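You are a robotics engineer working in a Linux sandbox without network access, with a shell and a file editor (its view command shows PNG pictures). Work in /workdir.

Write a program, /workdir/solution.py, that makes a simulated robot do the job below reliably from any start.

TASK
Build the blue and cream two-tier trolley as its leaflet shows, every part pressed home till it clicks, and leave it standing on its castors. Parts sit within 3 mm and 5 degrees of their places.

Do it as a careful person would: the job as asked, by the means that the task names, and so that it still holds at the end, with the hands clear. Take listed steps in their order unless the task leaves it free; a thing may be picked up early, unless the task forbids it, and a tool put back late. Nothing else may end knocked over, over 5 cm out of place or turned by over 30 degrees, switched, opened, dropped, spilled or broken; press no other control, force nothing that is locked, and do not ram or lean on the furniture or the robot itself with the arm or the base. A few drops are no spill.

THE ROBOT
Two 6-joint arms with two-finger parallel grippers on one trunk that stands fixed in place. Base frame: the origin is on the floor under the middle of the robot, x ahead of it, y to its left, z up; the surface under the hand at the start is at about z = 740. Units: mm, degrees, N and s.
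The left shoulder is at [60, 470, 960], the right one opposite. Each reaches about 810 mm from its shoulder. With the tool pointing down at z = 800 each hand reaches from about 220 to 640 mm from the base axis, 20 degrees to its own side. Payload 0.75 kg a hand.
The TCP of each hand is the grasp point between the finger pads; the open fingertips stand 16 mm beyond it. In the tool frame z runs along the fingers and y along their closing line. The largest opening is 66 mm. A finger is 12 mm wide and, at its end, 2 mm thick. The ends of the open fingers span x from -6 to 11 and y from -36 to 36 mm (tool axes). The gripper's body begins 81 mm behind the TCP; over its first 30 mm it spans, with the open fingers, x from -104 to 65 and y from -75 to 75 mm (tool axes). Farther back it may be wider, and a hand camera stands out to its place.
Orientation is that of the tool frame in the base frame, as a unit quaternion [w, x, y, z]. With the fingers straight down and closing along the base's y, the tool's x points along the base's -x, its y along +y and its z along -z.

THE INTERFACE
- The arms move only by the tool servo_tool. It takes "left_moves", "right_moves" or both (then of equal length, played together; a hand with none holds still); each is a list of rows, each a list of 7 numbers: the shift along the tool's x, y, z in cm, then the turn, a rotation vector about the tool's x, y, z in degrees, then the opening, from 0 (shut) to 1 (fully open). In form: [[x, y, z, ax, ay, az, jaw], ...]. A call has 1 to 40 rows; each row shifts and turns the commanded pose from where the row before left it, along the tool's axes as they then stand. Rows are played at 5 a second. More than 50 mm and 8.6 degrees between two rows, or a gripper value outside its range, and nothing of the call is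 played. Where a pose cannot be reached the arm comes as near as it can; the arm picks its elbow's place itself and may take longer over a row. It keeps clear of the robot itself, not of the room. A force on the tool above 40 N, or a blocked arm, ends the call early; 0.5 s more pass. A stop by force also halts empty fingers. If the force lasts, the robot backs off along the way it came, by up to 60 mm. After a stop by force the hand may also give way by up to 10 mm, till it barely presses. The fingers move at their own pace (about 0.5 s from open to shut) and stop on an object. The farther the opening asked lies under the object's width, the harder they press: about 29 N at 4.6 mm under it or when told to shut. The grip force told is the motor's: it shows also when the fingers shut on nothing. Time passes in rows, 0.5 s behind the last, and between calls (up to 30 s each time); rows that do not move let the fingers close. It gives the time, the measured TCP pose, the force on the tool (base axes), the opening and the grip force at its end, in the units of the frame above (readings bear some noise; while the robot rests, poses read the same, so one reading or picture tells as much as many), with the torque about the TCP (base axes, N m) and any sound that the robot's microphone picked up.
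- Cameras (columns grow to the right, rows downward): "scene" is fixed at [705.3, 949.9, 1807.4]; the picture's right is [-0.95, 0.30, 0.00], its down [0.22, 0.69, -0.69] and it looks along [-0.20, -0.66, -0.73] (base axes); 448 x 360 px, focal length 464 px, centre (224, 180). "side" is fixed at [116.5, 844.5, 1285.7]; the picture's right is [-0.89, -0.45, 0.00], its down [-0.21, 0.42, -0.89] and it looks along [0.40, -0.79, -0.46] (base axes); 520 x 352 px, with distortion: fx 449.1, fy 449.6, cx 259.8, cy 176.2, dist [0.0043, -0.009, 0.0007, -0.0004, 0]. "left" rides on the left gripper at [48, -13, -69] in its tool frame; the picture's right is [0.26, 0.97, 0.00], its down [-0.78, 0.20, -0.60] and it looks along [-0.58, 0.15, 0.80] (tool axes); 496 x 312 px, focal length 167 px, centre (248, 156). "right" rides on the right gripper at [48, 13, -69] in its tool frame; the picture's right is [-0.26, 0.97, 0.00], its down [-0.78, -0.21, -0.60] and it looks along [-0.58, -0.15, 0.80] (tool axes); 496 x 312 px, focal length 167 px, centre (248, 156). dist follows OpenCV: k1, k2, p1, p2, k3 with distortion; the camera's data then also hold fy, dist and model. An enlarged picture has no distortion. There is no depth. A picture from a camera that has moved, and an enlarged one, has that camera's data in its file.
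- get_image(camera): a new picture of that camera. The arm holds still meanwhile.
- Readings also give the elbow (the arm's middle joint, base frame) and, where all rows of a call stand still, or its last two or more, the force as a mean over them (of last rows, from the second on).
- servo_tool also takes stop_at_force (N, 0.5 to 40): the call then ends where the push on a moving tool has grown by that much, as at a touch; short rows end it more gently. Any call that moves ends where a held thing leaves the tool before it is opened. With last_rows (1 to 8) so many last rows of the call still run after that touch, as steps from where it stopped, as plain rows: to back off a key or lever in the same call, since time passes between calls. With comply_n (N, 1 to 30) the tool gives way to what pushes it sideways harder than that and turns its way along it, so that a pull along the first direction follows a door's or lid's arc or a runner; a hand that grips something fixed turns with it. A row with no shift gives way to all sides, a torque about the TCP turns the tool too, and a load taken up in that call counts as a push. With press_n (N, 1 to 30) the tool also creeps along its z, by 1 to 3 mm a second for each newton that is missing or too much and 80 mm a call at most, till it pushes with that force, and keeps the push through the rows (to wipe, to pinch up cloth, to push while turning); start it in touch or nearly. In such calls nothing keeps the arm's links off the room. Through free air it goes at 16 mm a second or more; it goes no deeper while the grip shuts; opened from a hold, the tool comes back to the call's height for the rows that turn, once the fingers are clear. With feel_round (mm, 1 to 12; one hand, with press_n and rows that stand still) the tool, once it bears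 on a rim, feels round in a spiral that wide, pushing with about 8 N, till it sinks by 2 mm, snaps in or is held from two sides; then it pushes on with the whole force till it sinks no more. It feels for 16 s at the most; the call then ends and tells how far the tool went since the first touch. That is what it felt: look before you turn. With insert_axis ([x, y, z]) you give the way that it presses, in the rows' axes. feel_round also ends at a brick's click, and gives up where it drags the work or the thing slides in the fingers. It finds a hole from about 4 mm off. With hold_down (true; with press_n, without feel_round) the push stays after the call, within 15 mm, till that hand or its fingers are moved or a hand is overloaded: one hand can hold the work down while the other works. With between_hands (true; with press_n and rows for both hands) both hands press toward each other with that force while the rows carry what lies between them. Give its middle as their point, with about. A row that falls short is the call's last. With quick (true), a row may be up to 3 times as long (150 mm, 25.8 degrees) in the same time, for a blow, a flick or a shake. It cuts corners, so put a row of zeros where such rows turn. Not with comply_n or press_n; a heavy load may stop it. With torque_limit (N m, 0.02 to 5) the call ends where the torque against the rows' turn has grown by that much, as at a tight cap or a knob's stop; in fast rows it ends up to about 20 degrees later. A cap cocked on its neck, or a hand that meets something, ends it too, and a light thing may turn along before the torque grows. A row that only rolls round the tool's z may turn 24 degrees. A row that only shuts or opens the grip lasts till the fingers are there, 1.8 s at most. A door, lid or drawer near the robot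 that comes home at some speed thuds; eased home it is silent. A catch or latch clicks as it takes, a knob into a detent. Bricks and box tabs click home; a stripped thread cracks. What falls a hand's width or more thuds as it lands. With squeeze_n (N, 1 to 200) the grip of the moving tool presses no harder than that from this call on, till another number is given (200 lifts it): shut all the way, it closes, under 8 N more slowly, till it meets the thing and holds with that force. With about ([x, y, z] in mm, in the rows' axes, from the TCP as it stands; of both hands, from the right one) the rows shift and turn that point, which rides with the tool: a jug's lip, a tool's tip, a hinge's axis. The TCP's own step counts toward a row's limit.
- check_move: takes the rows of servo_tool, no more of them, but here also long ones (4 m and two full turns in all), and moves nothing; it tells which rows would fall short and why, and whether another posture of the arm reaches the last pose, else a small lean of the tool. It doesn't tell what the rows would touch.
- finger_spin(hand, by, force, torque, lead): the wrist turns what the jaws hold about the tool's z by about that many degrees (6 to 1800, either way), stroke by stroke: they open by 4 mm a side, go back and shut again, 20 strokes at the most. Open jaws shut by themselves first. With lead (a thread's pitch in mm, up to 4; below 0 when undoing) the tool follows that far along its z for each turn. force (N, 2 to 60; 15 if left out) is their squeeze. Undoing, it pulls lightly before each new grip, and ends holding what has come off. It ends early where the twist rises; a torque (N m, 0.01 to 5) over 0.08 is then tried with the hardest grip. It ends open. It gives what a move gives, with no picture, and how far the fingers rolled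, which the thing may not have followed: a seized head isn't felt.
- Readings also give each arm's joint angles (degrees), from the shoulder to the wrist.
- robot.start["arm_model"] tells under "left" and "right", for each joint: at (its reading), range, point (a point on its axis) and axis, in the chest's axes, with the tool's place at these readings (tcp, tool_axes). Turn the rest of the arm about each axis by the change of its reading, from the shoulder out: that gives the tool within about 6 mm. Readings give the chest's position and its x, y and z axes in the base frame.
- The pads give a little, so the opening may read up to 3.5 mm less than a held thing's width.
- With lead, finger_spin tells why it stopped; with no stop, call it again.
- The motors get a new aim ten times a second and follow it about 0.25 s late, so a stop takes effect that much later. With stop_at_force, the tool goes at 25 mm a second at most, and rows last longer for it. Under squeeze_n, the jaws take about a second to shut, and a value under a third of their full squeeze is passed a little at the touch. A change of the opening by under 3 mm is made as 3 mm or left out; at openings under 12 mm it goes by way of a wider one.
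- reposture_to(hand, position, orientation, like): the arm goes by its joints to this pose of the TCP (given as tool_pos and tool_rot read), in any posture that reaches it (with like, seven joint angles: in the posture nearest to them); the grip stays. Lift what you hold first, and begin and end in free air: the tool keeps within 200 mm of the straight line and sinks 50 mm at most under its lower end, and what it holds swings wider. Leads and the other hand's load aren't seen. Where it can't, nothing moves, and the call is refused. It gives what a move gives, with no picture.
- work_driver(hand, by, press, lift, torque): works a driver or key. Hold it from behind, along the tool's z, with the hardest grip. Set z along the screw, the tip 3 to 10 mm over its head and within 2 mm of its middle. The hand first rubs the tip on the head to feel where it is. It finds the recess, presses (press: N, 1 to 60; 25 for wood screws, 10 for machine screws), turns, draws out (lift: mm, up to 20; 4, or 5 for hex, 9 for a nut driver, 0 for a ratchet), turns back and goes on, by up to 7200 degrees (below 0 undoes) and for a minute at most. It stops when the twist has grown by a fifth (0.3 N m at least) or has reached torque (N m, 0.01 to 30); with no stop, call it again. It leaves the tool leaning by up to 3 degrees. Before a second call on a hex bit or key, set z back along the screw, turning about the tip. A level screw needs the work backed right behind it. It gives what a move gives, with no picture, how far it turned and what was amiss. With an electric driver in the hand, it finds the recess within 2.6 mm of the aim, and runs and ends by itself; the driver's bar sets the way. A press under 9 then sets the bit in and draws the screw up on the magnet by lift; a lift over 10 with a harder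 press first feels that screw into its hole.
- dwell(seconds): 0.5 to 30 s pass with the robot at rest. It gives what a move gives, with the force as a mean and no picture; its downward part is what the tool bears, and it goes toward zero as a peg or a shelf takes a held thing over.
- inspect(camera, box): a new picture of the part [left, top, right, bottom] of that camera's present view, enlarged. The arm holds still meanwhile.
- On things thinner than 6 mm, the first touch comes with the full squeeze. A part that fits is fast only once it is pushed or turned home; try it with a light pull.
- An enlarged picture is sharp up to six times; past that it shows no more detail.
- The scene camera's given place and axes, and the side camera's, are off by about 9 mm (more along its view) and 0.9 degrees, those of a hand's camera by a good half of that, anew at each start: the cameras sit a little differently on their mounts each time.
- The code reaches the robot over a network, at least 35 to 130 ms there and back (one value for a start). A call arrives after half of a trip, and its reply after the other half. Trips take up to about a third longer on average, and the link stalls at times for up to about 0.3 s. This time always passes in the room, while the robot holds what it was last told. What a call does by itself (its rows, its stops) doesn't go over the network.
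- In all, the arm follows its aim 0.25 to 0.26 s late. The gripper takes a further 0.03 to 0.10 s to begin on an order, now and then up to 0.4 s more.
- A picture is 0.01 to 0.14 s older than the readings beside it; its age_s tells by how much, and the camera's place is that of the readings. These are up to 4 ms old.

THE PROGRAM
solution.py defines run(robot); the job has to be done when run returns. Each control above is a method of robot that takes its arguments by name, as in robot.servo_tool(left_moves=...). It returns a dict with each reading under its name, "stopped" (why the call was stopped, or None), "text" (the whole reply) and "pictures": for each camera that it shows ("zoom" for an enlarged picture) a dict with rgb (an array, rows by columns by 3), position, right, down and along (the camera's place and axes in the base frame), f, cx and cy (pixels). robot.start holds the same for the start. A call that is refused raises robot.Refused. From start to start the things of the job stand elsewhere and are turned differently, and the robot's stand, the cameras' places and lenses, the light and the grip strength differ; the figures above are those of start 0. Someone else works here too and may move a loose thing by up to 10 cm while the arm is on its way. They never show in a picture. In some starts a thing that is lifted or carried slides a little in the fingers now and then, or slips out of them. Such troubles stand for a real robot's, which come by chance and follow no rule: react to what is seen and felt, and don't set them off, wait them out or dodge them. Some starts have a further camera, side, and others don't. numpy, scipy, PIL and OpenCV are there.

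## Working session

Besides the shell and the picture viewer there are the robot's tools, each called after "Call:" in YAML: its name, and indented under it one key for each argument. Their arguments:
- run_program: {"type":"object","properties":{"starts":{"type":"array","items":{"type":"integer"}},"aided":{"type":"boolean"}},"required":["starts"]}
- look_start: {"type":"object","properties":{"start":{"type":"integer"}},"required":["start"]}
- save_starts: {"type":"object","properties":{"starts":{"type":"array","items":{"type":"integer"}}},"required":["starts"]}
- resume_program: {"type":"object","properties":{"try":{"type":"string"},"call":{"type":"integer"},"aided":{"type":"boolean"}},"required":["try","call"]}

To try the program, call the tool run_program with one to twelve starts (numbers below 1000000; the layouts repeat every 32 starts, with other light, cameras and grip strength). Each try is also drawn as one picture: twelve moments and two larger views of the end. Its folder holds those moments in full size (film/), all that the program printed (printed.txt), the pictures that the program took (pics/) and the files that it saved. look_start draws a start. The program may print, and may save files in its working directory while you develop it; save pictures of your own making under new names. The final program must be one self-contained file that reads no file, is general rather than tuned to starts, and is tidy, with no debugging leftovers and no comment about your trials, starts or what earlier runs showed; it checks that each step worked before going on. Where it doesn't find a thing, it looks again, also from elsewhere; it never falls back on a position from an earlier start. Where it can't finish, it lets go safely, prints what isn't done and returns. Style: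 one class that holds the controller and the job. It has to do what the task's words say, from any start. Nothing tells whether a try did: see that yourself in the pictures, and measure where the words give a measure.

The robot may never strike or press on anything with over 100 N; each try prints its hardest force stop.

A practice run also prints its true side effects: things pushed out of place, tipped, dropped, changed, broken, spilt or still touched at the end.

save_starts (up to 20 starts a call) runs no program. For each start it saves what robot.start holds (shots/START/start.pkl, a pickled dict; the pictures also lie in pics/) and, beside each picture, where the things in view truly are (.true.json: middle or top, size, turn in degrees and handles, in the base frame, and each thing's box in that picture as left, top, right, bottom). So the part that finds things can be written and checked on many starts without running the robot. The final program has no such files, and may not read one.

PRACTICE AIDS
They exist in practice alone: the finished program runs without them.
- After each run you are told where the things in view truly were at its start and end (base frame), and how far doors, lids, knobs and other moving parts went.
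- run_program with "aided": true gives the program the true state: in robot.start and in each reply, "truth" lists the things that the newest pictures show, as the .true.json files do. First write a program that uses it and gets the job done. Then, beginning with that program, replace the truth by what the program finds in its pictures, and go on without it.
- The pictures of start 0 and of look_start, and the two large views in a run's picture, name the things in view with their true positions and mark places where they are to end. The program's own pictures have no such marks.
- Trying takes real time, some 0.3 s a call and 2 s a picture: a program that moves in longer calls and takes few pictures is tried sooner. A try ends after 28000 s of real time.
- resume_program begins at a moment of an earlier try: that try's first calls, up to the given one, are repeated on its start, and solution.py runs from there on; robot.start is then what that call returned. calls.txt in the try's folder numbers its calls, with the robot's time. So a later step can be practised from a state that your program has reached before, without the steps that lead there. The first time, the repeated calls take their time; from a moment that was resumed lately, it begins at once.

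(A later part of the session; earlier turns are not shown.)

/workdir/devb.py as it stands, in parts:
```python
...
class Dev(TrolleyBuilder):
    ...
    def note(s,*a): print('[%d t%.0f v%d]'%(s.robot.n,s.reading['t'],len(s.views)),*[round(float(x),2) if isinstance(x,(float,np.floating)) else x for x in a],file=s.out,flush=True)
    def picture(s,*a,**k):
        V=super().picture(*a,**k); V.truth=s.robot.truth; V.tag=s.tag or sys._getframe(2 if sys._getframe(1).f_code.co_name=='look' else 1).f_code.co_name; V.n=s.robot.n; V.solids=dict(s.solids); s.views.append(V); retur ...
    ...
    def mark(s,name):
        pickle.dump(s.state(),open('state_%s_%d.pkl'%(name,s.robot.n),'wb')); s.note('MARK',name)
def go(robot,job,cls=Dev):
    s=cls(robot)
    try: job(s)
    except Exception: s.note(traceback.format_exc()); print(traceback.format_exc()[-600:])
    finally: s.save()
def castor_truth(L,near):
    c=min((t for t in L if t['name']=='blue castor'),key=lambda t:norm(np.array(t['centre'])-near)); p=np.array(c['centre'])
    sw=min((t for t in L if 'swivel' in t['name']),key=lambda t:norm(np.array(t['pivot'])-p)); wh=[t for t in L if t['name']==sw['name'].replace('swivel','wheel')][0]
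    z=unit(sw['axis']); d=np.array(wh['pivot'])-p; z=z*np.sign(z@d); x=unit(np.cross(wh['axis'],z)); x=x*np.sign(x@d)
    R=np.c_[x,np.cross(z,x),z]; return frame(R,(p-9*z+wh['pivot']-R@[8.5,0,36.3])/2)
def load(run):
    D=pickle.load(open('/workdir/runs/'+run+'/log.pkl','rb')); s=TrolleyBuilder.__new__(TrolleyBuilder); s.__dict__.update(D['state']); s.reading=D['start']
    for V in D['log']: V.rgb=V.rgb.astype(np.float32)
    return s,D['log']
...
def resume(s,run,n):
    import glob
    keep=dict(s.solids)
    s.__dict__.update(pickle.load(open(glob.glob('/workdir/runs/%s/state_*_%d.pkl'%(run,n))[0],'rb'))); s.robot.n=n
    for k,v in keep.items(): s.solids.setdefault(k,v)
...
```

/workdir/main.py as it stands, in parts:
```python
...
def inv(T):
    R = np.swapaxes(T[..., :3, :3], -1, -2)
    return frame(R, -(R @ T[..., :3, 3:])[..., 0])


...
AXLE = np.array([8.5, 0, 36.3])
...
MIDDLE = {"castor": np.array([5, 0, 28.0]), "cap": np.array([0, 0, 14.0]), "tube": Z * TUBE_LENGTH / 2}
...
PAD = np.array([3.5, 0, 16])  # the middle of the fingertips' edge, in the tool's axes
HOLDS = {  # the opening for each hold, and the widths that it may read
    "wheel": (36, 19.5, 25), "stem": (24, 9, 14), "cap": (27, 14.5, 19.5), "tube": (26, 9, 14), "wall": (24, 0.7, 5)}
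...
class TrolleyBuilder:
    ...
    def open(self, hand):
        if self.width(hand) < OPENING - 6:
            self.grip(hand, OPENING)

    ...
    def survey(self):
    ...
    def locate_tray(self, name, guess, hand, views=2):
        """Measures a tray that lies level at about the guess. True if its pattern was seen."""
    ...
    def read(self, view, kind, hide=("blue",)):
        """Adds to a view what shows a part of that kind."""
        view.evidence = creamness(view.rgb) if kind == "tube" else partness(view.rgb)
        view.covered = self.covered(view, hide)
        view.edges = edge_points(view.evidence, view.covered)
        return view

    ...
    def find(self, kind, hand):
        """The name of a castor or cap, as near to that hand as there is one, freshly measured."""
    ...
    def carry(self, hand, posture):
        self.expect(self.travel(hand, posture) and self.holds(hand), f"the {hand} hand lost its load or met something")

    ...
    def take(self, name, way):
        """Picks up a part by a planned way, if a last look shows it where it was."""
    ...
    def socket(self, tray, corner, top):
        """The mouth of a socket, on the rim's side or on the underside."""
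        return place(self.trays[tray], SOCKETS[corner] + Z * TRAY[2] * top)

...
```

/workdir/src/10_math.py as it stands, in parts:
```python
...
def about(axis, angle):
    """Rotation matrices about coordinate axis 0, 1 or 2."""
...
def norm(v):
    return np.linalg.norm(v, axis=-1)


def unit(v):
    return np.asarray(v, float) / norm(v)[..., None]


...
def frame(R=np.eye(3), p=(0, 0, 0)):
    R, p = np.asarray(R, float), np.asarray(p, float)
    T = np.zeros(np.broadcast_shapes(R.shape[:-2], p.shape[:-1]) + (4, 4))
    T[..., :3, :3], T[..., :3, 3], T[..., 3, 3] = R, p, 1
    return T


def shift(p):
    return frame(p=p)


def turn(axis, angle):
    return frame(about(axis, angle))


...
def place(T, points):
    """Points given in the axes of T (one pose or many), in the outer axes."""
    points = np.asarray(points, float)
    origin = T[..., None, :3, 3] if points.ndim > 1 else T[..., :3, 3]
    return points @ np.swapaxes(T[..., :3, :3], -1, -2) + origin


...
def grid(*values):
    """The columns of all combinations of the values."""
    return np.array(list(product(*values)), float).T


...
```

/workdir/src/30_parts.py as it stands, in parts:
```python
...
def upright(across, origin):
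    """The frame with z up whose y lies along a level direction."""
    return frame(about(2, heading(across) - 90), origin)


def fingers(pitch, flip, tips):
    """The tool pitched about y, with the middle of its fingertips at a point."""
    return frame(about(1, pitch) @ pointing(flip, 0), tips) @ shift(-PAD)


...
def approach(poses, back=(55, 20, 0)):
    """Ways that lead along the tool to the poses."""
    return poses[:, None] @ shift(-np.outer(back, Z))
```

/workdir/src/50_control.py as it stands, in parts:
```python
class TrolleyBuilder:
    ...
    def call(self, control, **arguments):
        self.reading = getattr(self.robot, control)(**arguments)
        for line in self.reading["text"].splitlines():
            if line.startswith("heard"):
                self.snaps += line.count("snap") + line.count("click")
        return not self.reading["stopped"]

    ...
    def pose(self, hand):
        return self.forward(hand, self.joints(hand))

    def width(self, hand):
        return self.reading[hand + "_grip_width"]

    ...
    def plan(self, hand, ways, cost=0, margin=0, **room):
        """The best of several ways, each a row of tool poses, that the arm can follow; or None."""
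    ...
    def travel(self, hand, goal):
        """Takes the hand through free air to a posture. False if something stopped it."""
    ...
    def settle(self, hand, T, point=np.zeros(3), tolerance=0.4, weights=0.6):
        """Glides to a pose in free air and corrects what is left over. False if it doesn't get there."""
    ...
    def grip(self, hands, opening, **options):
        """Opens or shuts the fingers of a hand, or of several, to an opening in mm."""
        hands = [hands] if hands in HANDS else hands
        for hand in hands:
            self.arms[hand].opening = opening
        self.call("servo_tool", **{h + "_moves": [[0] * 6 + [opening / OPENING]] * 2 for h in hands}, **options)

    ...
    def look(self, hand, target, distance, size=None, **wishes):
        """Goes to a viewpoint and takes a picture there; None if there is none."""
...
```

```bash
cd /workdir; cat src/20_pattern.py src/60_survey.py
```

```text
# ---------------------------------------------------------------- the trays
# A tray's frame lies in the middle of its underside: x along it, z toward its rim.

TRAY = np.array([298.0, 177.0, 34.0])
FLOOR = 2.5  # where the pattern seems to lie when it is seen from the open side
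SOCKETS = np.array([[x, y, 0] for x, y in product((140.3, -140.3), (79.6, -79.6))])
PITCH = np.array([33.84, 30.82])
PETALS = 9.15 * about(2, 32.5 + 90 * np.arange(4))[:, :2, 0]
CELLS = np.array(list(product(range(-8, 16), range(-8, 13), range(4))))
LATTICE = (CELLS[:, :2] - [3.5, 2]) * PITCH + PETALS[CELLS[:, 2]]
LATTICE_TREE = cKDTree(LATTICE)


def punched(i, j):
    """Whether the floor has a pinwheel in cell (i, j)."""
    return (i >= 0) & (i < 8) & (j >= 0) & (j < 5) & ~((j == 2) & ((i == 3) | (i == 4)))


def tray_box(T):
    return box(T @ shift(Z * TRAY[2] / 2), TRAY)


def project(view, points):
    p = place(inv(view.T), points)
    return view.centre + view.f * p[..., :2] / np.maximum(p[..., 2:], 1)


def onto(view, plane, pixels):
    """Where the pixels' rays meet the plane z = 0 of a frame, in that frame."""
    T = inv(plane) @ view.T
    rays = flat((pixels - view.centre) / view.f, 1) @ T[:3, :3].T
    return (T[:3, 3] - rays * (T[2, 3] / rays[:, 2:]))[:, :2]


def rectify(view, plane, extent, scale):
    """The picture as it lies on a plane, within +-extent, and where it covers the plane."""
    u, v = np.meshgrid(*(np.arange(-e, e, 1 / scale, dtype=np.float32) for e in extent))
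    T = (inv(view.T) @ plane).astype(np.float32)
    x, y, z = (T[i, 0] * u + T[i, 1] * v + T[i, 3] for i in range(3))
    u, v = (np.float32(c - 0.5) + np.float32(view.f) * a / np.maximum(z, 1) for c, a in zip(view.centre, (x, y)))
    height, width = view.rgb.shape[:2]
    seen = (z > 20) & (u > 0) & (u < width - 1) & (v > 0) & (v < height - 1)
    image = cv2.remap(view.rgb, np.clip(u, -1, width), np.clip(v, -1, height), cv2.INTER_LINEAR,
                      borderMode=cv2.BORDER_REPLICATE)
    return image.astype(np.float32), seen


def refine_plane(view, plane, points, pixels):
    K = np.array([[view.f, 0, view.centre[0]], [0, view.f, view.centre[1]], [0, 0, 1]])
    T = inv(view.T) @ plane
    r, t = cv2.solvePnPRefineLM(flat(points), np.ascontiguousarray(pixels), K, None,
                                cv2.Rodrigues(T[:3, :3])[0], T[:3, 3:].copy())
    return view.T @ frame(cv2.Rodrigues(r)[0], t.ravel())


def petal_spots(view, plane, extent=(230, 230), scale=1.5):
    """The middles of petal-sized dark spots, on the plane."""
    image, seen = rectify(view, plane, extent, scale)
    light = cv2.GaussianBlur(image[..., 2], (0, 0), 0.7)
    ground = cv2.morphologyEx(light, cv2.MORPH_CLOSE, np.ones((int(11 * scale) | 1,) * 2))
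    dark = (light < 0.78 * (ground + 1)) | ~seen
    _, _, stats, middles = cv2.connectedComponentsWithStats(dark.astype(np.uint8), connectivity=4)
    area = stats[:, 4] / scale ** 2
    return middles[(area > 22) & (area < 100) & (stats[:, 2:4].max(1) < 17 * scale)] / scale - extent


def seed_lattice(spots, tree, seed):
    """Lays the lattice on the spots round one of them: (pose in the plane, spots, lattice points)."""
    near = np.array(tree.query_ball_point(spots[seed], 42))
    offsets = (spots[near] - spots[seed]) @ [1, 1j]
    best, least = None, np.inf
    for neighbour, petal, way in product(tree.query(spots[seed], 3)[1][1:], (0, 1), (1, -1)):
        home = LATTICE[(CELLS == [3, 2, petal]).all(1)][0]
        spin = (PETALS[(petal + way) % 4] - PETALS[petal]) @ [1, 1j] / ((spots[neighbour] - spots[seed]) @ [1, 1j])
        turned = offsets * spin / abs(spin)
        miss, index = LATTICE_TREE.query(np.c_[turned.real, turned.imag] + home)
        if (miss < 5).sum() < 8:
            continue
        affine = np.linalg.lstsq(flat(spots[near][miss < 5], 1), LATTICE[index[miss < 5]], rcond=None)[0]
        miss, index = LATTICE_TREE.query(flat(spots[near], 1) @ affine)
        cost = np.minimum(miss, 3).mean() + 8 * np.abs(np.linalg.svd(affine[:2])[1] - 1).sum()
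        if cost < least and (miss < 3).sum() >= 8:
            pose = shift([*spots[seed], 0]) @ turn(2, -np.degrees(np.angle(spin))) @ shift([*-home, 0])
            best, least = (pose, near[miss < 3], index[miss < 3]), cost
    return best


def find_pattern(view, guess):
    """The pose of a tray's pattern near the plane of guess, or None."""
    spots = petal_spots(view, guess)
    if len(spots) < 20:
        return None
    pixels, tree = project(view, place(guess, flat(spots))), cKDTree(spots)
    regular = np.abs(tree.query(spots, 3)[0][:, 1:] - 13).max(1) < 2.5
    crowd = regular * np.array([len(near) for near in tree.query_ball_point(spots, 36)])
    used, cells, pose = np.zeros(len(spots), bool), None, None
    for seed in np.argsort(-crowd)[:10]:
        start = None if used[seed] or used.mean() > 0.7 else seed_lattice(spots, tree, seed)
        if start is None:
            continue
        T = refine_plane(view, guess @ start[0], LATTICE[start[2]], pixels[start[1]])
        for radius, tolerance in ((60, 3), (90, 3), (140, 2.5), (400, 2.5), (400, 1.3)):
            miss, index = LATTICE_TREE.query(onto(view, T, pixels))
            good = (miss < tolerance) & (norm(spots - spots[seed]) < radius)
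            if good.sum() < 8:
                break
            T = refine_plane(view, T, LATTICE[index[good]], pixels[good])
        if good.sum() > max(used.sum(), 19):
            used, cells, pose = good, index[good], T
    if pose is None:
        return None
    (i, j), expected = CELLS[cells, :2].T, place(inv(pose), guess[:3, 3])[:2]
    ranking = sorted(((punched(i - a, j - b).sum() - norm(PITCH * [a, b] - expected) / 25, a, b)
                      for a, b in product(range(-5, 6), range(-4, 5))), reverse=True)
    score, a, b = ranking[0]
    inside = punched(i - a, j - b)
    points, pixels = LATTICE[cells[inside]] - PITCH * [a, b], pixels[used][inside]
    pose = refine_plane(view, pose @ shift([*PITCH * [a, b], 0]), points, pixels)
    if pose[:3, 0] @ guess[:3, 0] < 0:
        pose, points = pose @ turn(2, 180), -points
    return Record(T=pose, points=points, pixels=pixels, view=view, lead=score - ranking[1][0])

    # ------------------------------------------------------------ calibration

    def sight_blue_tray(self):
        """The rough pose of the blue tray, which lies upside down."""
        plane = frame(about(2, 90) @ about(0, 180), [0, 0, TABLE + TRAY[2]])
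        for y, hand in product((0, 150, -150), HANDS):
            view = self.look(hand, [450, y, TABLE], 380, direction=[-0.5, 0.3 * SIDE[hand], 1])
            found = None
            if view:
                _, _, stats, middles = cv2.connectedComponentsWithStats((blueness(view.rgb) > 0).astype(np.uint8))
                for blob in 1 + np.argsort(-stats[1:, 4])[:2]:
                    found = found or find_pattern(view, plane @ shift([*onto(view, plane, middles[[blob]])[0], 0]))
            self.park(hand)
            if found and len(found.points) > 50:
                return level(found.T, TABLE + TRAY[2])
        raise RuntimeError("the blue tray is not to be seen")

    def pattern_views(self, hand, tray):
        """Sightings of the tray's pattern from many postures."""
        arm, s, sightings = self.arms[hand], SIDE[hand], []
        for yaw, tilt, roll, distance in CALIBRATION_VIEWS:
            R = pointing(s * yaw, tilt, s * roll)
            eye = tray[:3, 3] + [-30, 50 * s, 0] - distance * R @ unit([-0.15, 0, 1])
            T = frame(R, eye - R @ arm.eye[:3, 3])
            T[2, 3] = max(T[2, 3], TABLE + 130)
            q = self.inverse(hand, shift(unit(arm.shoulder - T[:3, 3]) * np.arange(0, 200, 10)[:, None]) @ T)
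            q = q[(q[:, 2] > 38) & (np.abs(q[:, 4]) > 12) & (self.room(hand, q) > 25)]
            if len(q) and self.travel(hand, q[0]):
                found = find_pattern(self.picture(hand), tray)
                if found and len(found.points) > 35 and found.lead > 1.5:
                    sightings.append(found)
        self.park(hand)
        return sightings

    def calibrate(self):
        """Fits joint offsets, shoulder places and camera mounts to views of the blue tray."""
        for _ in range(3):
            tray = self.sight_blue_tray()
            self.solids["blue"] = tray_box(tray)
            self.solids["leaflet"] = box(shift([tray[0, 3] + 200, 0, TABLE]), [200, 2000, 700])
            sightings = {hand: self.pattern_views(hand, tray) for hand in HANDS}
            if min(map(len, sightings.values())) < 7:
                continue

            def model(x, hand):
                x = x[3:21] if hand == "left" else x[21:]
                return x[:6], shift(self.arms[hand].shoulder) @ twist(x[6:12]), camera_mount(hand) @ twist(x[12:])

            def moved(x):
                return tray @ shift([*x[:2], 0]) @ turn(2, x[2])

            def misses(x):
                result = []
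                for hand in HANDS:
                    offsets, base, eye = model(x, hand)
                    by_arm = base @ chain(np.array([f.view.q for f in sightings[hand]]) + offsets)[2]
                    by_sight = moved(x) @ np.array([inv(f.T) @ f.view.T for f in sightings[hand]]) @ inv(eye)
                    miss = inv(by_sight) @ by_arm
                    result.append(np.c_[miss[:, :3, 3], 4 * rotvec(miss[:, :3, :3])])
                return np.concatenate(result)

            prior = np.repeat([0.08, 0.08, 1.0, 0.04, 0.6, 0.08], 3)
            x = fit(lambda x: misses(x).ravel(), np.zeros(39), np.r_[0, 0, 0, prior, prior],
                    (200, 50, 10, 4, 2, 1.5, 1.5))
            if (np.abs(misses(x)).max(1) < 1.5).mean() > 0.8:
                for hand, arm in self.arms.items():
                    arm.offsets, arm.base, arm.eye = model(x, hand)
                    self.balance(hand, sightings[hand])
                self.note("cal", [len(s) for s in sightings.values()], np.sqrt((misses(x) ** 2).mean(0)), np.abs(misses(x)).max(), moved(x)[:3, 3])
                self.set_tray("blue", moved(x))
                return [found.view for hand in HANDS for found in sightings[hand]]
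        raise RuntimeError("the arms could not be calibrated")

    def balance(self, hand, sightings):
        """Takes a camera's colour cast from the blue tray, and brings the sightings' views up to date."""
        arm, colours = self.arms[hand], []
        for found in sightings:
            beside = place(found.T, flat(found.points + PITCH / 2)[np.abs(found.points).max(1) < 60])
            u, v = np.clip(project(found.view, beside).astype(int), 0, IMAGE_SIZE - 1).T
            colours.append(found.view.rgb[v, u])
        colour = np.median(np.vstack(colours), 0)
        arm.gain = (TRAY_BLUE * colour[1] / colour).astype(np.float32)
        for view in (found.view for found in sightings):
            view.rgb, view.T = view.rgb * arm.gain, self.forward(hand, view.q) @ arm.eye

    def set_tray(self, name, T):
        self.trays[name] = T
        self.solids[name] = tray_box(T)
        for corner, wheel in self.wheels.items() if name == "blue" else ():
            self.solids[f"castor {corner}"] = box(T @ wheel, [32, 24, 28])

    def note(self, *what):
        pass

    # ------------------------------------------------------------ the table from above

    def layers(self, views, plane, extent, hide=()):
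        """The views laid on a plane at 2 mm a pixel; nan where one doesn't show the plane well."""
        u, v = np.meshgrid(*(np.arange(-e, e, 2.0) for e in extent))
        points, result = place(plane, np.stack([u, v, 0 * u], -1)), []
        for view in views:
            marked = Record(**{**vars(view), "rgb": np.dstack([view.rgb, self.covered(view, hide)]).astype(np.float32)})
            image, seen = rectify(marked, plane, extent, 0.5)
            sight = view.T[:3, 3] - points
            seen &= (image[..., 3] == 0) & (sight @ plane[:3, 2] > 0.55 * norm(sight))
            result.append(np.where(seen[..., None], image[..., :3], np.float32(np.nan)))
        return np.array(result), points

    def chart(self, views, height, hide=()):
        """The table from above, sharp at a height: the median of the views, and each pixel's place."""
        layers, points = self.layers(views, shift([500, 0, TABLE + height]), (300, 760), hide)
        count = np.isfinite(layers[..., 0]).sum(0)
        median = np.take_along_axis(np.sort(layers, 0), (np.maximum(count, 1) - 1)[None, ..., None] // 2, 0)[0]
        return Record(rgb=np.nan_to_num(median), points=points, count=count)

    def scan(self, again=0):
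        """Pictures of the whole table from above; each time again from other places."""
        views = []
        for hand in HANDS:
            self.open(hand)
            for x, y in ((340, 100), (340, 380), (560, 450), (600, 200)):
                target = np.array([x, y * SIDE[hand], TABLE]) + min(again, 1) * self.random.normal(size=3) * [40, 60, 0]
                views.append(self.look(hand, target, 300, ignore=self.solids))
            self.park(hand)
        return [view for view in views if view]

    def open(self, hand):
        if self.width(hand) < OPENING - 6:
            self.grip(hand, OPENING)

    def find_leaflet(self, views):
        """Puts the leaflet, which stands behind the blue tray, among the solids."""
        chart, tray = self.chart(views, 0, ["blue"]), self.trays["blue"][:3, 3]
        red, green, _ = hues(chart.rgb, 0.5)
        paper = ((np.abs(red) < 0.1) & (np.abs(green) < 0.16) & (chart.count > 0)).astype(np.uint8)
        paper = cv2.morphologyEx(paper, cv2.MORPH_OPEN, np.ones((9, 4))) > 0
        paper &= (chart.points[..., 0] > tray[0]) & (np.abs(chart.points[..., 1] - tray[1]) < 160)
        rows = np.flatnonzero(paper.any(1))
        if len(rows) < 40:
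            return
        x, y, _ = chart.points[rows, paper.argmax(1)[rows]].T
        a, b = fit(lambda p: x - np.median(x) - p[0] - p[1] * (y - tray[1]) / 100, [0, 0], [0, 0], (30, 10, 5, 3, 3))
        foot = frame(about(2, -np.degrees(np.arctan(b / 100))), [np.median(x) + a - 2, tray[1], TABLE])
        along = np.arange(-350, 350, 2.0)
        u, v = ((place(foot, np.c_[0 * along + 10, along, 0 * along]) - chart.points[0, 0])[:, :2] / 2).astype(int).T
        wood = np.convolve(red[np.clip(v, 0, len(red) - 1), np.clip(u, 0, red.shape[1] - 1)] > 0.13, np.ones(7), "same") > 6
        low, high = along[wood & (along < -100)].max(initial=-350), along[wood & (along > 100)].min(initial=350)
        foot = foot @ shift(Y * (low + high) / 2)

        def blur(lean):
            face = foot @ turn(1, lean - 90) @ shift(X * 90)
            light = self.layers(views, face, (70, 140))[0].sum(-1)
            light = light[np.isfinite(light).mean((1, 2)) > 0.1]
            light /= np.nanmedian(light, (1, 2), keepdims=True)
            return np.nanmean(np.abs(light[:, None] - light))

        lean = min(range(4, 36, 2), key=blur) - 2
        self.solids["leaflet"] = box(foot @ turn(1, lean) @ shift([100, 0, 150]), [200, high - low, 380])
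        self.note("leaflet", foot[:3, 3], heading(foot[:3, 0]), high - low, lean)

    def find_blocks(self, views):
        """Puts the wooden blocks among the solids; each shows a row of four holes."""
        for name, (pitch, size) in BLOCKS.items():
            chart = self.chart(views, size[2])
            red, _, light = hues(chart.rgb, 1.2)
            dark = 1 - light / cv2.morphologyEx(light, cv2.MORPH_CLOSE, np.ones((11, 11)))
            dark *= cv2.erode((red > 0.12).astype(np.uint8), np.ones((9, 9)))
            dark = np.minimum(dark, 0.3)

            def holes(yaw):
                spots = sum(bar(4, 4, yaw, 60, (k * pitch / 2, 0)) for k in (-1.5, -0.5, 0.5, 1.5))
                ground = bar(size[0] / 2 - 4, size[1] / 2 - 4, yaw, 60)
                return spots / spots.sum() - 2 * ground / ground.sum()

            score, yaw = best_turns(dark, holes, range(0, 180, 3))
            at = np.unravel_index(score.argmax(), score.shape)
            self.note(name, score[at], chart.points[at], yaw[at])
            if score[at] > 0.06:
                self.solids[name] = box(frame(about(2, yaw[at]), chart.points[at] - Z * size[2] / 2), size)

    def find_tubes(self, views, height):
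        """Poses of the tubes that lie at a height; z points away from the robot."""
        chart = self.chart(views, height, ["blue", "cream", "leaflet"])
        cream = (creamness(chart.rgb) + 1) / 2 * (chart.count > 0)

        def tube(yaw):
            core = bar(TUBE_LENGTH / 2, 5, yaw, 54)
            rim = bar(TUBE_LENGTH / 2 + 12, 15, yaw, 54) - bar(TUBE_LENGTH / 2 + 2, 8, yaw, 54)
            return core / core.sum() - 1.5 * rim / rim.sum()

        score, yaw = best_turns(cream.astype(np.float32), tube, range(-90, 90, 2))
        tubes = []
        while score.max() > 0.45:
            at = np.unravel_index(score.argmax(), score.shape)
            T = frame(about(2, yaw[at]) @ about(1, 90), chart.points[at]) @ shift(-MIDDLE["tube"])
            self.note("tube", score[at], chart.points[at], yaw[at])
            score[box_distance(part_box("tube", T @ shift(-Z * 60)), chart.points) < 8] = 0
            score[box_distance(part_box("tube", T @ shift(Z * 60)), chart.points) < 8] = 0
            tubes.append(T)
        return tubes

    def find_cream_tray(self, views):
        """Looks for the cream tray on the table. True if it was found."""
        chart = self.chart(views, 10, ["blue", "leaflet"])
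        cream = cv2.blur(creamness(chart.rgb) * (chart.count > 0), (70, 70))
        for _ in range(3):
            point = chart.points[np.unravel_index(cream.argmax(), cream.shape)]
            if self.locate_tray("cream", shift([*point[:2], TABLE]), self.nearer(point)):
                return True
            cream[norm(chart.points - point) < 150] = -1
        return False

    def find_blue_things(self, views):
        """Lists the small blue things on the table, with a guess at their kind."""
        for name in [name for name, part in self.parts.items() if part.kind != "tube"]:
            self.forget(name)
        chart = self.chart(views, 10, ["blue", "cream", "leaflet"])
        blue = cv2.morphologyEx((blueness(chart.rgb) > 0).astype(np.uint8), cv2.MORPH_OPEN, np.ones((3, 3)))
        count, labels = cv2.connectedComponents(blue)
        for blob in (labels == label for label in range(1, count)):
            area, light = 4 * blob.sum(), np.median(chart.rgb[blob][:, 1])
            if 100 < area < 5000:
                self.register("castor" if area > 6.5 * light else "cap", chart.points[blob].mean(0))
                self.note("thing", chart.points[blob].mean(0), area, light)

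    def find_table(self, views):
        """Finds the table's front and left edges, and keeps places well within them."""
        chart = self.chart(views, 0)
        wood = cv2.morphologyEx((hues(chart.rgb, 1)[0] > 0.13).astype(np.uint8), cv2.MORPH_OPEN, np.ones((7, 7)))
        x, y = chart.points[0, :, 0], chart.points[:, 0, 1]
        front = np.median(x[wood[np.abs(y) < 300].argmax(1)])
        left = np.median(y[::-1][wood[::-1, (x > front + 10) & (x < front + 200)].argmax(0)])
        self.spots = flat(grid(np.arange(front + 35, 620, 10), np.arange(-400, left - 40, 10)).T, TABLE)
        self.note("table", front, left)

    def register(self, kind, point, T=None):
        """Puts a loose part on the list and among the solids."""
        name = next(name for name in (f"part {i}" for i in range(999)) if name not in self.parts)
        self.parts[name] = Record(kind=kind, point=point, T=T, views=[])
        size = [44, 44, 104] if kind == "castor" else [24, 24, 40]
        self.solids[name] = box(shift([*point[:2], TABLE]), size) if T is None else part_box(kind, T)
        return name

    def forget(self, name):
        del self.parts[name], self.solids[name]

    def survey(self):
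        views = self.calibrate() + self.scan()
        self.find_leaflet(views)
        self.find_blocks(views)
        self.find_blue_things(views)
        self.find_cream_tray(views)
        self.park("right")
        self.list_tubes(views)
        self.find_table(views)

    def list_tubes(self, views):
        tubes = self.find_tubes(views, TUBE_REST_HEIGHT)[:4]
        for T in tubes:
            self.register("tube", place(T, MIDDLE["tube"]), T)
        middle = np.mean([place(T, MIDDLE["tube"]) for T in tubes], 0)
        rest = frame(about(2, np.median([heading(T[:3, 2]) for T in tubes])), [*middle[:2], TABLE])
        self.solids["rest"] = box(rest, [150, 190, 8])
        for x in (55, -55):
            self.solids[f"rail {x}"] = box(rest @ shift(X * x), [13, 184, 48])

    def nearer(self, point):
        """The hand whose shoulder is nearer to a point."""
        return min(HANDS, key=lambda hand: norm(point - self.arms[hand].shoulder))

    def locate_tray(self, name, guess, hand, views=2):
        """Measures a tray that lies level at about the guess. True if its pattern was seen."""
        floor = shift(Z * FLOOR * (guess[2, 2] > 0))
        poses, seen = [], []
        for _ in range(views + 2):
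            view = self.look(hand, guess[:3, 3], 230, ignore=[name], avoid=seen)
            if view is None:
                break
            seen.append(view)
            found = find_pattern(view, guess @ floor)
            if found and len(found.points) > 35 and found.lead > 1:
                self.note("tray", name, len(found.points), found.T[:3, 3], found.T[:3, 2], heading(found.T[:3, 0]))
                guess = level(found.T, guess[2, 3])
                poses.append(guess)
            if len(poses) == views:
                break
        if poses:
            self.set_tray(name, between(poses[0], poses[-1], 2)[0])
        return bool(poses)

    # ------------------------------------------------------------ parts from close by

    def read(self, view, kind, hide=("blue",)):
        """Adds to a view what shows a part of that kind."""
        view.evidence = creamness(view.rgb) if kind == "tube" else partness(view.rgb)
        view.covered = self.covered(view, hide)
        view.edges = edge_points(view.evidence, view.covered)
        return view

    def examine(self, name, hand):
        """Looks closely at a castor or cap. Its new name on the list, or None if nothing is there."""
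        point = self.parts[name].point
        for _ in range(3):
            views = []
            for _ in range(3):
                view = self.look(hand, point, 160, size=120, avoid=views, ignore=[name])
                views += [self.read(view, "castor")] if view else []
            self.forget(name)
            if not views:
                return None
            score, T, kind = max(((*match_part(views, kind, point, TABLE), kind) for kind in RESTS), key=lambda m: m[0])
            if score < 100:
                return None
            T = fit_outline(views, T, kind, [0.03] * 3 + [0.1] * 3)
            point, good = place(T, MIDDLE[kind]), agreement(views, T, kind) > 0.55
            self.note("examine", kind, score, agreement(views, T, kind), point, T[:3, 2], T[:3, 1])
            name = self.register(kind, point, T if good else None)
            if good:
                return name
        self.forget(name)
        return None

    def find(self, kind, hand):
        """The name of a castor or cap, as near to that hand as there is one, freshly measured."""
        def distance(name):
            return norm(self.parts[name].point - self.arms[hand].shoulder)

        for again in range(4):
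            while names := [name for name, part in self.parts.items()
                            if part.kind == kind or again and part.T is None]:
                name = min(names, key=distance)
                looker = hand if distance(name) < 680 else self.nearer(self.parts[name].point)
                self.park(OTHER[looker])
                name = self.examine(name, looker)
                if name and self.parts[name].kind == kind:
                    return name
            self.find_blue_things(self.scan(again))
        raise RuntimeError(f"no further {kind} is to be found")
```

```bash
cd /workdir; cat src/70_handle.py src/90_run.py solution.py; ls; ls runs | tail -20
```

```text
    # ------------------------------------------------------------ taking and leaving

    def holds(self, hand):
        hold = self.arms[hand].hold
        return hold is not None and HOLDS[hold][1] < self.width(hand) < HOLDS[hold][2]

    def expect(self, condition, trouble):
        if not condition:
            raise RuntimeError(trouble)

    def carry(self, hand, posture):
        self.expect(self.travel(hand, posture) and self.holds(hand), f"the {hand} hand lost its load or met something")

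    def close_in(self, ways, hold):
        """Takes the hands down the planned ways and shuts them."""
        for way in ways:
            self.expect(self.settle(way.hand, way.poses[-1], PAD, 0.6), "the fingers met something")
        self.grip([way.hand for way in ways], 0)
        for way in ways:
            self.arms[way.hand].hold = hold
        self.note("took", hold, [self.width(way.hand) for way in ways])
        self.expect(all(self.holds(way.hand) for way in ways), f"the fingers missed the {hold}")

    def let_go(self, hand, back=45):
        """Opens the fingers a little and draws them back."""
        arm = self.arms[hand]
        self.grip(hand, HOLDS[arm.hold][0])
        arm.hold, arm.load = None, np.zeros((0, 4))
        self.glide({hand: self.pose(hand) @ shift(-Z * back)})

    def plan_grasp(self, hand, name, extra=0):
        part = self.parts[name]
        hold, poses, cost, inside = grasps(part.kind, part.T)
        way = self.plan(hand, approach(poses), cost + extra, opening=HOLDS[hold][0], ignore=[name, "arm"])
        if way:
            way.hold, way.inside = hold, inside[way.index]
        return way

    def take(self, name, way):
        """Picks up a part by a planned way, if a last look shows it where it was."""
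        hand, arm, part = way.hand, self.arms[way.hand], self.parts[name]
        self.park(OTHER[hand])
        self.grip(hand, HOLDS[way.hold][0])
        self.expect(self.travel(hand, way.q[0]), "the arm met something")
        view = self.read(self.picture(hand, part.point, 90), part.kind)
        self.note("last look", agreement([view], part.T, part.kind), way.cost, way.q[-1])
        self.expect(agreement([view], part.T, part.kind) > 0.3, f"the {part.kind} has moved")
        self.close_in([way], way.hold)
        miss = (inv(self.pose(hand)) @ way.poses[-1])[:3, 3] * [1, 0, 1]
        arm.inside = shift(miss) @ way.inside
        self.forget(name)
        self.expect(self.glide({hand: shift(Z * 55) @ self.pose(hand)}) and self.holds(hand), "the part slipped out")
        arm.load = np.array([[*arm.inside[:3, 3], 39]] if way.hold == "wheel"
                            else [[*place(arm.inside, MIDDLE[part.kind]), 28 if way.hold == "stem" else 14]])

    def clearance(self, points, ignore=()):
        """How far points on the table are from the nearest solid."""
        return np.min([box_distance(solid, points + Z * up) for name, solid in self.solids.items()
                       for up in (3, 20, 50) if name not in ignore], 0)

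    def lay_down(self, hand, taker):
        """Lays the castor or cap that a hand holds on a free place where the taker can get it well."""
        arm, shoulder = self.arms[hand], self.arms[taker].shoulder
        spots = self.spots[norm(self.spots - arm.shoulder) < 720]
        worth = (np.minimum(self.clearance(spots), 70) - np.maximum(norm(spots - shoulder) - 540, 0) / 3
                 - np.maximum(norm(spots - arm.shoulder) - 560, 0) / 5 - norm(spots - self.pose(hand)[:3, 3]) / 30)
        spot, yaw, pitch = grid(np.argsort(-worth)[:40], range(0, 360, 20), range(-45, 46, 15) if arm.hold == "wheel" else [0])
        spots, cost = spots[spot.astype(int)], pitch ** 2 / 80 - worth[spot.astype(int)]
        base = frame(about(2, yaw), spots)
        if arm.hold == "wheel":
            path = np.array([[-30, 0, 70], [-30, 0, 41], [-10, 0, 30], [7, 0, 20], [15, 0, 17.3]])
            ways = base[:, None] @ shift(path) @ turn(1, pitch)[:, None] @ inv(arm.inside)
        else:
            height, slope = (25, 80) if arm.hold == "stem" else (9.8, 90)
            kind = "castor" if arm.hold == "stem" else "cap"
            path = np.outer([height + 50, height + 15, height], Z)
            ways = base[:, None] @ shift(path) @ turn(1, slope) @ shift(-Z * MIDDLE[kind][2]) @ inv(arm.inside)
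        ends = place(base, [[-22, 0, 0], [22, 0, 0]])
        cost += np.maximum(30 - self.clearance(ends.reshape(-1, 3)).reshape(-1, 2).min(1), 0) * 3
        cost += 10 * (base[:, :3, 0] * unit(spots - shoulder)).sum(1)
        way = self.plan(hand, ways, cost, opening=HOLDS[arm.hold][0], load=np.zeros((0, 4)))
        self.expect(way, "there is no free place on the table")
        self.note("lay", spots[way.index], yaw[way.index], way.cost, way.q[-1])
        self.carry(hand, way.q[0])
        self.settle(hand, way.poses[1], tolerance=1.5)
        self.follow({hand: np.concatenate([between(a, b, 3) for a, b in zip(way.poses[1:], way.poses[2:])])})
        kind = "cap" if arm.hold == "cap" else "castor"
        self.let_go(hand)
        self.register(kind, spots[way.index] + Z * 10)

    def shift_part(self, name, taker):
        """Moves a part, with whichever hand can, to where the taker can get it well."""
        ways = [way for way in (self.plan_grasp(hand, name) for hand in HANDS) if way]
        self.expect(ways, f"a {self.parts[name].kind} can't be reached")
        way = min(ways, key=lambda way: way.cost)
        self.take(name, way)
        self.lay_down(way.hand, taker)

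    def push(self, hand, T, point, way=-Z, forces=(5, 11, 17, 23, 29)):
        """Presses ever harder on a point of the tool, which is to end at T. True if something clicked."""
        arm, snaps, q = self.arms[hand], self.snaps, self.joints(hand)
        J = jacobian(q + arm.offsets, point)
        load = np.degrees(way @ J) / 1000
        sense = np.where(np.abs(load) > 0.05, np.sign(load), arm.sense)
        drift = np.clip(arm.command - command_for(q, arm.sense), -1, 1)
        aim, miss = T, place(self.pose(hand), point) - place(T, point)
        for force in forces:
            aim = shift(-0.6 * miss * [1, 1, 0]) @ aim
            going = self.play({hand: [command_for(self.inverse(hand, aim), sense, force * load) + drift]})
            miss = place(self.pose(hand), point) - place(T, point)
            self.note("push", force, miss, self.reading[hand + "_ft_force"])
            if self.snaps > snaps or not going or miss[2] < -3 or norm(miss[:2]) > 8:
                break
        if arm.command is not None:
            arm.sense = 0 * sense
            self.play({hand: [command_for(self.joints(hand), arm.sense) + drift]})
        return self.snaps > snaps

    def recheck(self, name, hand):
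        """Measures a tray again from where the hand is; with the other hand, if that shows too little."""
        tray = self.trays[name]
        floor = shift(Z * FLOOR * (tray[2, 2] > 0))
        found = find_pattern(self.picture(hand), tray @ floor)
        moved = found and norm(place(found.T @ inv(floor), SOCKETS) - place(tray, SOCKETS)).max()
        self.note("recheck", name, found and (len(found.points), found.lead), moved)
        if found and len(found.points) > 25 and moved < 8:
            self.set_tray(name, found.T @ inv(floor))
        else:
            self.expect(self.locate_tray(name, tray, OTHER[hand]), f"the {name} tray is not to be seen")
            self.park(OTHER[hand])
        return self.trays[name] @ inv(tray)

    # ------------------------------------------------------------ the castors

    def socket(self, tray, corner, top):
        """The mouth of a socket, on the rim's side or on the underside."""
        return place(self.trays[tray], SOCKETS[corner] + Z * TRAY[2] * top)

    def fetch_castor(self, hand):
        for _ in range(4):
            name = self.find("castor", hand)
            way = self.plan_grasp(hand, name)
            if way and way.hold == "wheel" and way.cost < 90:
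                return self.take(name, way)
            self.shift_part(name, hand)
        raise RuntimeError("no castor could be taken by its wheel")

    def fit_castor(self, corner):
        """Drags the hanging stem into its socket, sets it upright there and presses it home."""
        hand = self.nearer(self.socket("blue", corner, False))
        self.fetch_castor(hand)
        arm, tray, mouth = self.arms[hand], self.trays["blue"], self.socket("blue", corner, False)
        outward = heading(mouth - place(tray, SOCKETS[corner] * X))
        yaw, pitch = grid([outward] if abs(outward) > 90 else range(0, 360, 15), range(-55, 56, 5))
        path = np.r_[np.insert(PAWL, 1, 0, 1), [-Z * SEAT["castor"]]] + AXLE
        ways = frame(about(2, yaw), mouth)[:, None] @ shift(path) @ turn(1, pitch)[:, None] @ inv(arm.inside)
        way = self.plan(hand, ways, pitch ** 2 / 60, opening=HOLDS["wheel"][0], load=np.zeros((0, 4)))
        self.expect(way, "a castor's socket can't be reached")
        self.note("insert", corner, yaw[way.index], pitch[way.index], way.cost, way.q[-1])
        axle = arm.inside[:3, 3]
        self.carry(hand, way.q[0])
        self.recheck("blue", hand)
        poses = shift(self.socket("blue", corner, False) - mouth) @ way.poses
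        self.settle(hand, poses[1], axle, 1.5)
        self.creep(hand, poses[2:-1], axle, [1, 0.2, 0.3])
        self.expect(self.push(hand, poses[-1], axle, about(2, yaw[way.index]) @ [-0.2, 0, -1]), "a castor didn't click")
        self.wheels[corner] = inv(tray) @ frame(about(2, yaw[way.index]), mouth) @ shift(path[-1])
        self.let_go(hand)
        self.set_tray("blue", level(self.trays["blue"], TABLE + TRAY[2]))

    # ------------------------------------------------------------ the job

    def recover(self):
        """Lays down what the hands hold, draws them clear and measures the trays again."""
        for hand, arm in self.arms.items():
            if self.holds(hand):
                self.glide({hand: shift(Z * 50) @ self.pose(hand)})
            if self.holds(hand):
                self.lay_down(hand, hand)
            arm.hold, arm.load = None, np.zeros((0, 4))
            self.park(hand)
        self.locate_tray("blue", self.trays["blue"], self.nearer(self.trays["blue"][:3, 3]))

    def persist(self, step, *arguments):
        """Does a step of the job; after trouble it puts things in order and tries again."""
        for _ in range(5):
            try:
                return step(*arguments)
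            except RuntimeError as trouble:
                print(f"Trouble: {trouble}.")
                self.note("TROUBLE", trouble)
                self.recover()
        raise RuntimeError("it went wrong too often")

    def corners_from_right(self):
        return sorted(range(4), key=lambda corner: self.socket("blue", corner, False) @ [-0.3, 1, 0])

def run(robot):
    TrolleyBuilder(robot).build()
import sys; sys.path.insert(0,'/workdir')
from devb import *
def job(s):
    resume(s,'028_start0',106)
    for c in s.corners_from_right()[:2]:
        s.persist(s.fit_castor,c)
        s.mark('castor')
def run(robot): go(robot,job,Loud)
__pycache__
core.py
core3.py
dev.py
devb.py
main.py
mk.sh
mont.py
pics
runs
shots
show.py
sil.py
solution.py
src
start0
tmp
truth.py
vis0.py
017_start3
017_start7
018_start0
019_start0
020_start0
021_start0
022_start0
023_start0
024_start0
024_start1
024_start2
025_start2
026_start2
027_start2
028_start0
028_start1
028_start2
029_start0
030_start0
031_start0
```

View /workdir/start0/pics/000_scene.png

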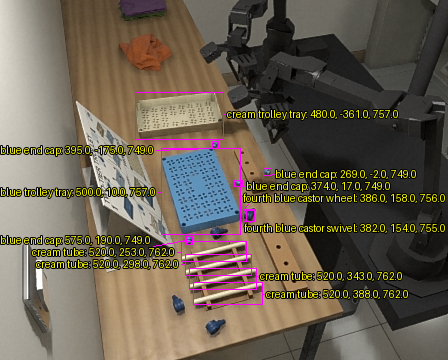

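```bash
cd /workdir; cat > tmp/poses.py <<'E'
import sys; sys.path.insert(0,'/workdir')
from devb import *
import json,glob
for n in range(20):
    L={}
    for f in glob.glob('shots/%d/pics/*.true.json'%n):
        D=json.load(open(f)); D=D if isinstance(D,list) else D.get('things',D)
        for t in D: L[(t['name'],tuple(np.round(t.get('centre',t.get('top',[0])),0)))]=t
    L=list(L.values())
    if n==0: print([t for t in L if 'cap' in t['name']][0]); print([t for t in L if t['name']=='blue castor'][:1]); print(set(t['name'] for t in L))
    o=[]
    for t in L:
        if t['name']=='blue castor':
            try:
                T=castor_truth(L,np.array(t['centre'])); o.append('(%d,%d %s)'%(*t['centre'][:2],'side' if abs(T[2,1])>.6 else '%d'%np.degrees(np.arctan2(-T[2,0],T[2,2]))))
            except Exception as e: o.append('(%d,%d ?)'%tuple(t['centre'][:2]))
    c=['(%d,%d,%d)'%(t['centre'][0],t['centre'][1],t['centre'][2]-740) for t in L if t['name']=='blue end cap']
    print(n,' '.join(o),'|',' '.join(c))
E
python3 tmp/poses.py
```

```text
{'name': 'blue end cap', 'centre': [575.0, 190.0, 749.0], 'size': [18.0, 18.0, 22.0], 'yaw': 80.0, 'tilt': 90, 'foot_top_z': [740.0, 758.0], 'box': [254, 159, 263, 165]}
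[{'name': 'blue castor', 'centre': [653.0, 357.0, 749.0], 'size': [16.0, 16.0, 18.0], 'yaw': -80.0, 'tilt': 59, 'foot_top_z': [738.0, 761.0]}]
{'blue end cap', 'blue castor', 'fourth blue castor swivel', 'cream trolley tray', 'cream tube', 'fourth blue castor wheel', 'blue trolley tray'}
0 (653,357 -121) (557,454 -121) (470,187 -121) (366,138 58) | (575,190,9) (374,17,9) (395,-175,9) (269,-2,9)
1 (392,41 -91) (374,124 -91) (413,280 -91) (421,445 -91) | (286,284,9) (383,221,9) (374,-39,9) (592,247,9)
2 (659,472 ?) (419,214 ?) (318,160 ?) (392,473 ?) | (375,56,9) (378,169,9) (364,107,9) (333,-199,9)
3 (330,157 58) (295,193 58) (287,371 58) (415,481 58) | (383,127,9) (275,-146,9) (528,-169,9) (377,-55,9)
4 (390,528 ?) (522,520 ?) (374,175 ?) (667,135 ?) | (656,239,9) (469,-156,9) (390,-142,9) (422,7,9)
5 (468,376 0) (619,106 0) (535,433 0) (386,61 0) | (278,-295,9) (300,60,9) (595,-219,9) (360,108,9)
6 (433,271 ?) (286,65 ?) (600,85 ?) (357,45 ?) | (378,-78,9) (379,-192,9) (424,149,9) (415,-276,9)
7 (389,64 ?) (296,246 ?) (281,326 ?) (419,375 ?) | (277,-267,9) (380,-37,9) (308,-176,9) (304,162,9)
8 (397,380 ?) (510,255 ?) (436,257 ?) (634,518 ?) | (383,215,9) (398,-121,9) (378,16,9) (376,157,9)
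9 (423,152 58) (635,343 58) (368,21 58) (421,334 -58) | (367,-73,9) (429,94,9) (564,-275,9) (398,-264,9)
10 (284,517 ?) (482,262 ?) (370,173 ?) (418,461 ?) | (380,128,9) (428,330,9) (427,-133,9) (315,214,9)
11 (427,326 ?) (357,431 ?) (419,424 ?) (416,179 ?) | (373,-99,9) (535,137,9) (411,285,9) (337,84,9)
12 (407,214 ?) (360,92 ?) (547,431 ?) (401,136 ?) | (337,125,9) (381,-75,9) (498,-265,9) (426,-253,9)
13 (496,458 side) (334,-38 side) (335,145 side) (374,290 side) | (343,-119,9) (329,-165,9) (560,-166,9) (486,197,9)
14 (412,168 58) (422,372 58) (390,280 58) (290,287 58) | (371,25,9) (384,-60,9) (307,-248,9) (301,-350,9)
15 (334,109 side) (409,203 side) (325,465 side) (439,283 side) | (285,306,9) (510,-198,9) (332,165,9) (265,-99,9)
16 (320,159 -121) (508,252 58) (622,275 58) (424,243 58) | (380,138,9) (277,287,9) (552,-119,9) (338,199,9)
17 (351,521 side) (668,475 side) (398,218 side) (418,517 side) | (318,271,9) (428,126,9) (374,-148,9) (394,132,9)
18 (627,411 ?) (337,532 ?) (457,246 ?) (467,507 ?) | (374,177,9) (382,106,9) (309,167,9) (377,-45,9)
19 (395,-42 58) (520,63 58) (331,-16 58) (349,330 -121) | (424,-214,9) (432,-123,9) (377,-341,9) (664,-98,9)
```

```bash
cd /workdir; grep -h "took" runs/028_start*/notes.txt | head -5; cat > solution.py <<'E'
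import sys; sys.path.insert(0,'/workdir')
from devb import *
def job(s):
    resume(s,'028_start2',438)
    hand='left'
    s.locate_tray('blue',s.trays['blue'],hand)
    c=min(range(4),key=lambda c:norm(s.socket('blue',c,False)-s.arms[hand].shoulder))
    W=s.trays['blue']@s.wheels[c]
    T=W@shift(-AXLE)
    views=[]
    for _ in range(3):
        views.append(s.read(s.look(hand,W[:3,3],150,size=100,avoid=views,direction=unit([-1,.5,.8]),ignore=list(s.solids)),'castor',hide=()))
    s.note('W',W[:3,3],W[:3,0])
    s.grip(hand,48)
    ways=np.array([approach(np.array([W@turn(2,90+f)@fingers(0,0,4*Z)]))[0] for f in (0,180)])
    way=s.plan(hand,ways,opening=48,ignore=['castor %d'%c])
    s.travel(hand,way.q[0])
    for d in (4,-2,-6,-12,-17):
        s.settle(hand,way.poses[-1]@shift(Z*(4-d)),PAD,0.8)
        s.grip(hand,0); s.call('dwell',seconds=.5)
        s.note('depth',d,s.width(hand),place(inv(W)@s.pose(hand),PAD))
        if d==-12: s.picture(hand,W[:3,3],70)
        s.grip(hand,48)
def run(robot): go(robot,job)
E
```

```text
[124 t142 v37] took wheel [22.7]
[151 t182 v41] took wheel [23.2]
[201 t253 v48] took wheel [22.5]
[258 t333 v55] took wheel [22.7]
[311 t408 v62] took wheel [22.6]
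```

Call:
resume_program:
  try: "028_start2"
  call: 438

```text
refused: call: 1 to 437 in that try
```

Call:
resume_program:
  try: "028_start2"
  call: 437

```text
start 2: the program ran to its end; ended at 650 s after 49 calls; force stops 0; side effects: none; picture: runs/032_start2/film.png
truly, at the start (base frame, mm): blue trolley tray middle [500.0, 10.0, 757.0], turned -90.0 degrees; blue castor middle [659.0, 472.0, 749.0], turned 128.0 degrees; blue castor middle [419.0, 214.0, 749.0], turned 41.0 degrees; blue castor middle [318.0, 160.0, 749.0], turned 44.0 degrees; blue castor middle [392.0, 473.0, 749.0], turned 176.0 degrees; cream tube middle [564.0, 411.0, 762.0], turned -95.0 degrees; cream tube middle [561.0, 366.0, 762.0], turned -95.0 degrees; cream tube middle [557.0, 321.0, 762.0], turned -95.0 degrees; cream tube middle [554.0, 276.0, 762.0], turned -95.0 degrees; cream trolley tray middle [564.0, -389.0, 757.0], turned 14.0 degrees; blue end cap middle [375.0, 56.0, 749.0], turned -160.0 degrees; blue end cap middle [378.0, 169.0, 749.0], turned 113.0 degrees; blue end cap middle [364.0, 107.0, 749.0], turned -67.0 degrees; blue end cap middle [333.0, -199.0, 749.0], turned 106.0 degrees; cap strip middle [320.0, -30.0, 747.0], turned -90.0 degrees; second blue castor wheel middle [398.0, 195.0, 756.0], turned to -1.9 degrees (shut 0.0, open 360.0)
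truly, at the end (base frame, mm): blue trolley tray middle [496.0, 6.0, 757.0], turned -88.0 degrees; blue castor middle [393.0, 139.0, 749.0], turned 23.0 degrees; blue castor middle [420.0, -137.0, 782.0], turned 103.0 degrees; blue castor middle [580.0, -131.0, 768.0], turned 31.0 degrees; blue castor middle [600.0, 198.0, 752.0], turned 67.0 degrees; cream tube middle [564.0, 411.0, 762.0], turned -95.0 degrees; cream tube middle [561.0, 366.0, 762.0], turned -95.0 degrees; cream tube middle [557.0, 321.0, 762.0], turned -95.0 degrees; cream tube middle [554.0, 276.0, 762.0], turned -95.0 degrees; cream trolley tray middle [564.0, -389.0, 757.0], turned 14.0 degrees; blue end cap middle [375.0, 56.0, 749.0], turned -160.0 degrees; blue end cap middle [378.0, 169.0, 749.0], turned 113.0 degrees; blue end cap middle [364.0, 107.0, 749.0], turned -67.0 degrees; blue end cap middle [333.0, -199.0, 749.0], turned 106.0 degrees; first blue castor swivel middle [371.0, 137.0, 755.0], turned to -9.2 degrees (shut 0.0, open 360.0); first blue castor wheel middle [365.0, 137.0, 756.0], turned to -137.1 degrees (shut 0.0, open 360.0)
truly, parts that move: second blue castor wheel turns from 0 (shut) to 360 (open) degrees: -1.9 at the start, -189.2 to 17 on the way, -148.5 at the end; third blue castor wheel turns from 0 (shut) to 360 (open) degrees: -1.9 at the start, -83.7 to -1.9 on the way, -62.4 at the end; second blue castor swivel turns from 0 (shut) to 360 (open) degrees: 0.3 at the start, -18.8 to 0.3 on the way, -14.3 at the end; third blue castor swivel turns from 0 (shut) to 360 (open) degrees: 0.3 at the start, -6 to 3.2 on the way, -1.3 at the end; fourth blue castor wheel turns from 0 (shut) to 360 (open) degrees: -2.8 at the start, -83.2 to -2.8 on the way, -73.8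 at the end; fourth blue castor swivel turns from 0 (shut) to 360 (open) degrees: 0.3 at the start, -2.9 to 2 on the way, -2.5 at the end; first blue castor swivel turns from 0 (shut) to 360 (open) degrees: 0 at the start, -12.7 to 0 on the way, -9.2 at the end; first blue castor wheel turns from 0 (shut) to 360 (open) degrees: -3.5 at the start, -147.5 to -3.5 on the way, -137.1 at the end
```

```bash
cd /workdir; cat runs/032_start2/notes.txt | cut -c1-200
```

```text
[441 t593 v1] tray blue 104 [491.16   9.81 773.87] [ 0.  0. -1.] 91.9
[444 t597 v2] tray blue 118 [491.69   9.42 774.23] [ 0. -0. -1.] 91.93
[453 t608 v5] W [398.69 146.89 795.3 ] [-1.   -0.03  0.  ]
[463 t622 v5] depth 4 0.0 [-1.08  0.67  4.4 ]
[467 t626 v5] depth -2 0.0 [ 0.17 -1.44 -2.69]
[472 t633 v5] depth -6 0.0 [ 0.34 -0.21 -7.27]
[478 t640 v5] depth -12 0.0 [  0.19   0.49 -12.63]
[486 t648 v6] depth -17 0.0 [ -0.58   0.26 -16.84]
[487 t650 v6] real 17 s cpu 1 s
```

```bash
cd /workdir; cat > solution.py <<'E'
import sys; sys.path.insert(0,'/workdir')
from devb import *
def job(s):
    s.survey(); s.mark('survey')
    hand='left'; arm=s.arms[hand]
    name=s.find('castor',hand); part=s.parts[name]; T=part.T
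    s.note('castor',T[:3,3],T[:3,1])
    pitch,flip=grid((35,40,45),(0,180))
    base=upright(np.cross(Z,T[:3,2]),place(T,[8.3,0,31]))
    poses=base@turn(1,pitch)@fingers(0,flip,-5*Z)
    way=s.plan(hand,approach(poses),-pitch,opening=48,ignore=[name,'arm'])
    HOLDS['hood']=(48,24,36); way.hold='hood'; way.inside=inv(way.poses[-1])@T
    s.take(name,way); arm.load=np.array([[*place(arm.inside,MIDDLE['castor']),28]])
    s.mark('held')
    c=min(range(4),key=lambda c:norm(s.socket('blue',c,False)-arm.shoulder))
    mouth=s.socket('blue',c,False)
    yaw=np.arange(0,360,15.)
    ways=frame(about(2,yaw),mouth)[:,None]@shift(np.outer([45,3,-15],Z))@inv(arm.inside)
    way=s.plan(hand,ways,opening=34,load=np.zeros((0,4)))
    s.note('insert',yaw[way.index],way.cost,way.q[-1])
    s.carry(hand,way.q[0])
    tip=arm.inside[:3,3]
    views=[]
    for _ in range(3):
        views.append(s.read(s.look('right',place(s.pose(hand),tip)+15*Z,200,size=100,avoid=views,direction=unit([-.6,-.6,.3]),ignore=['blue']),'castor'))
    s.mark('above')
def run(robot): go(robot,job)
E
```

```text
(no output)
```

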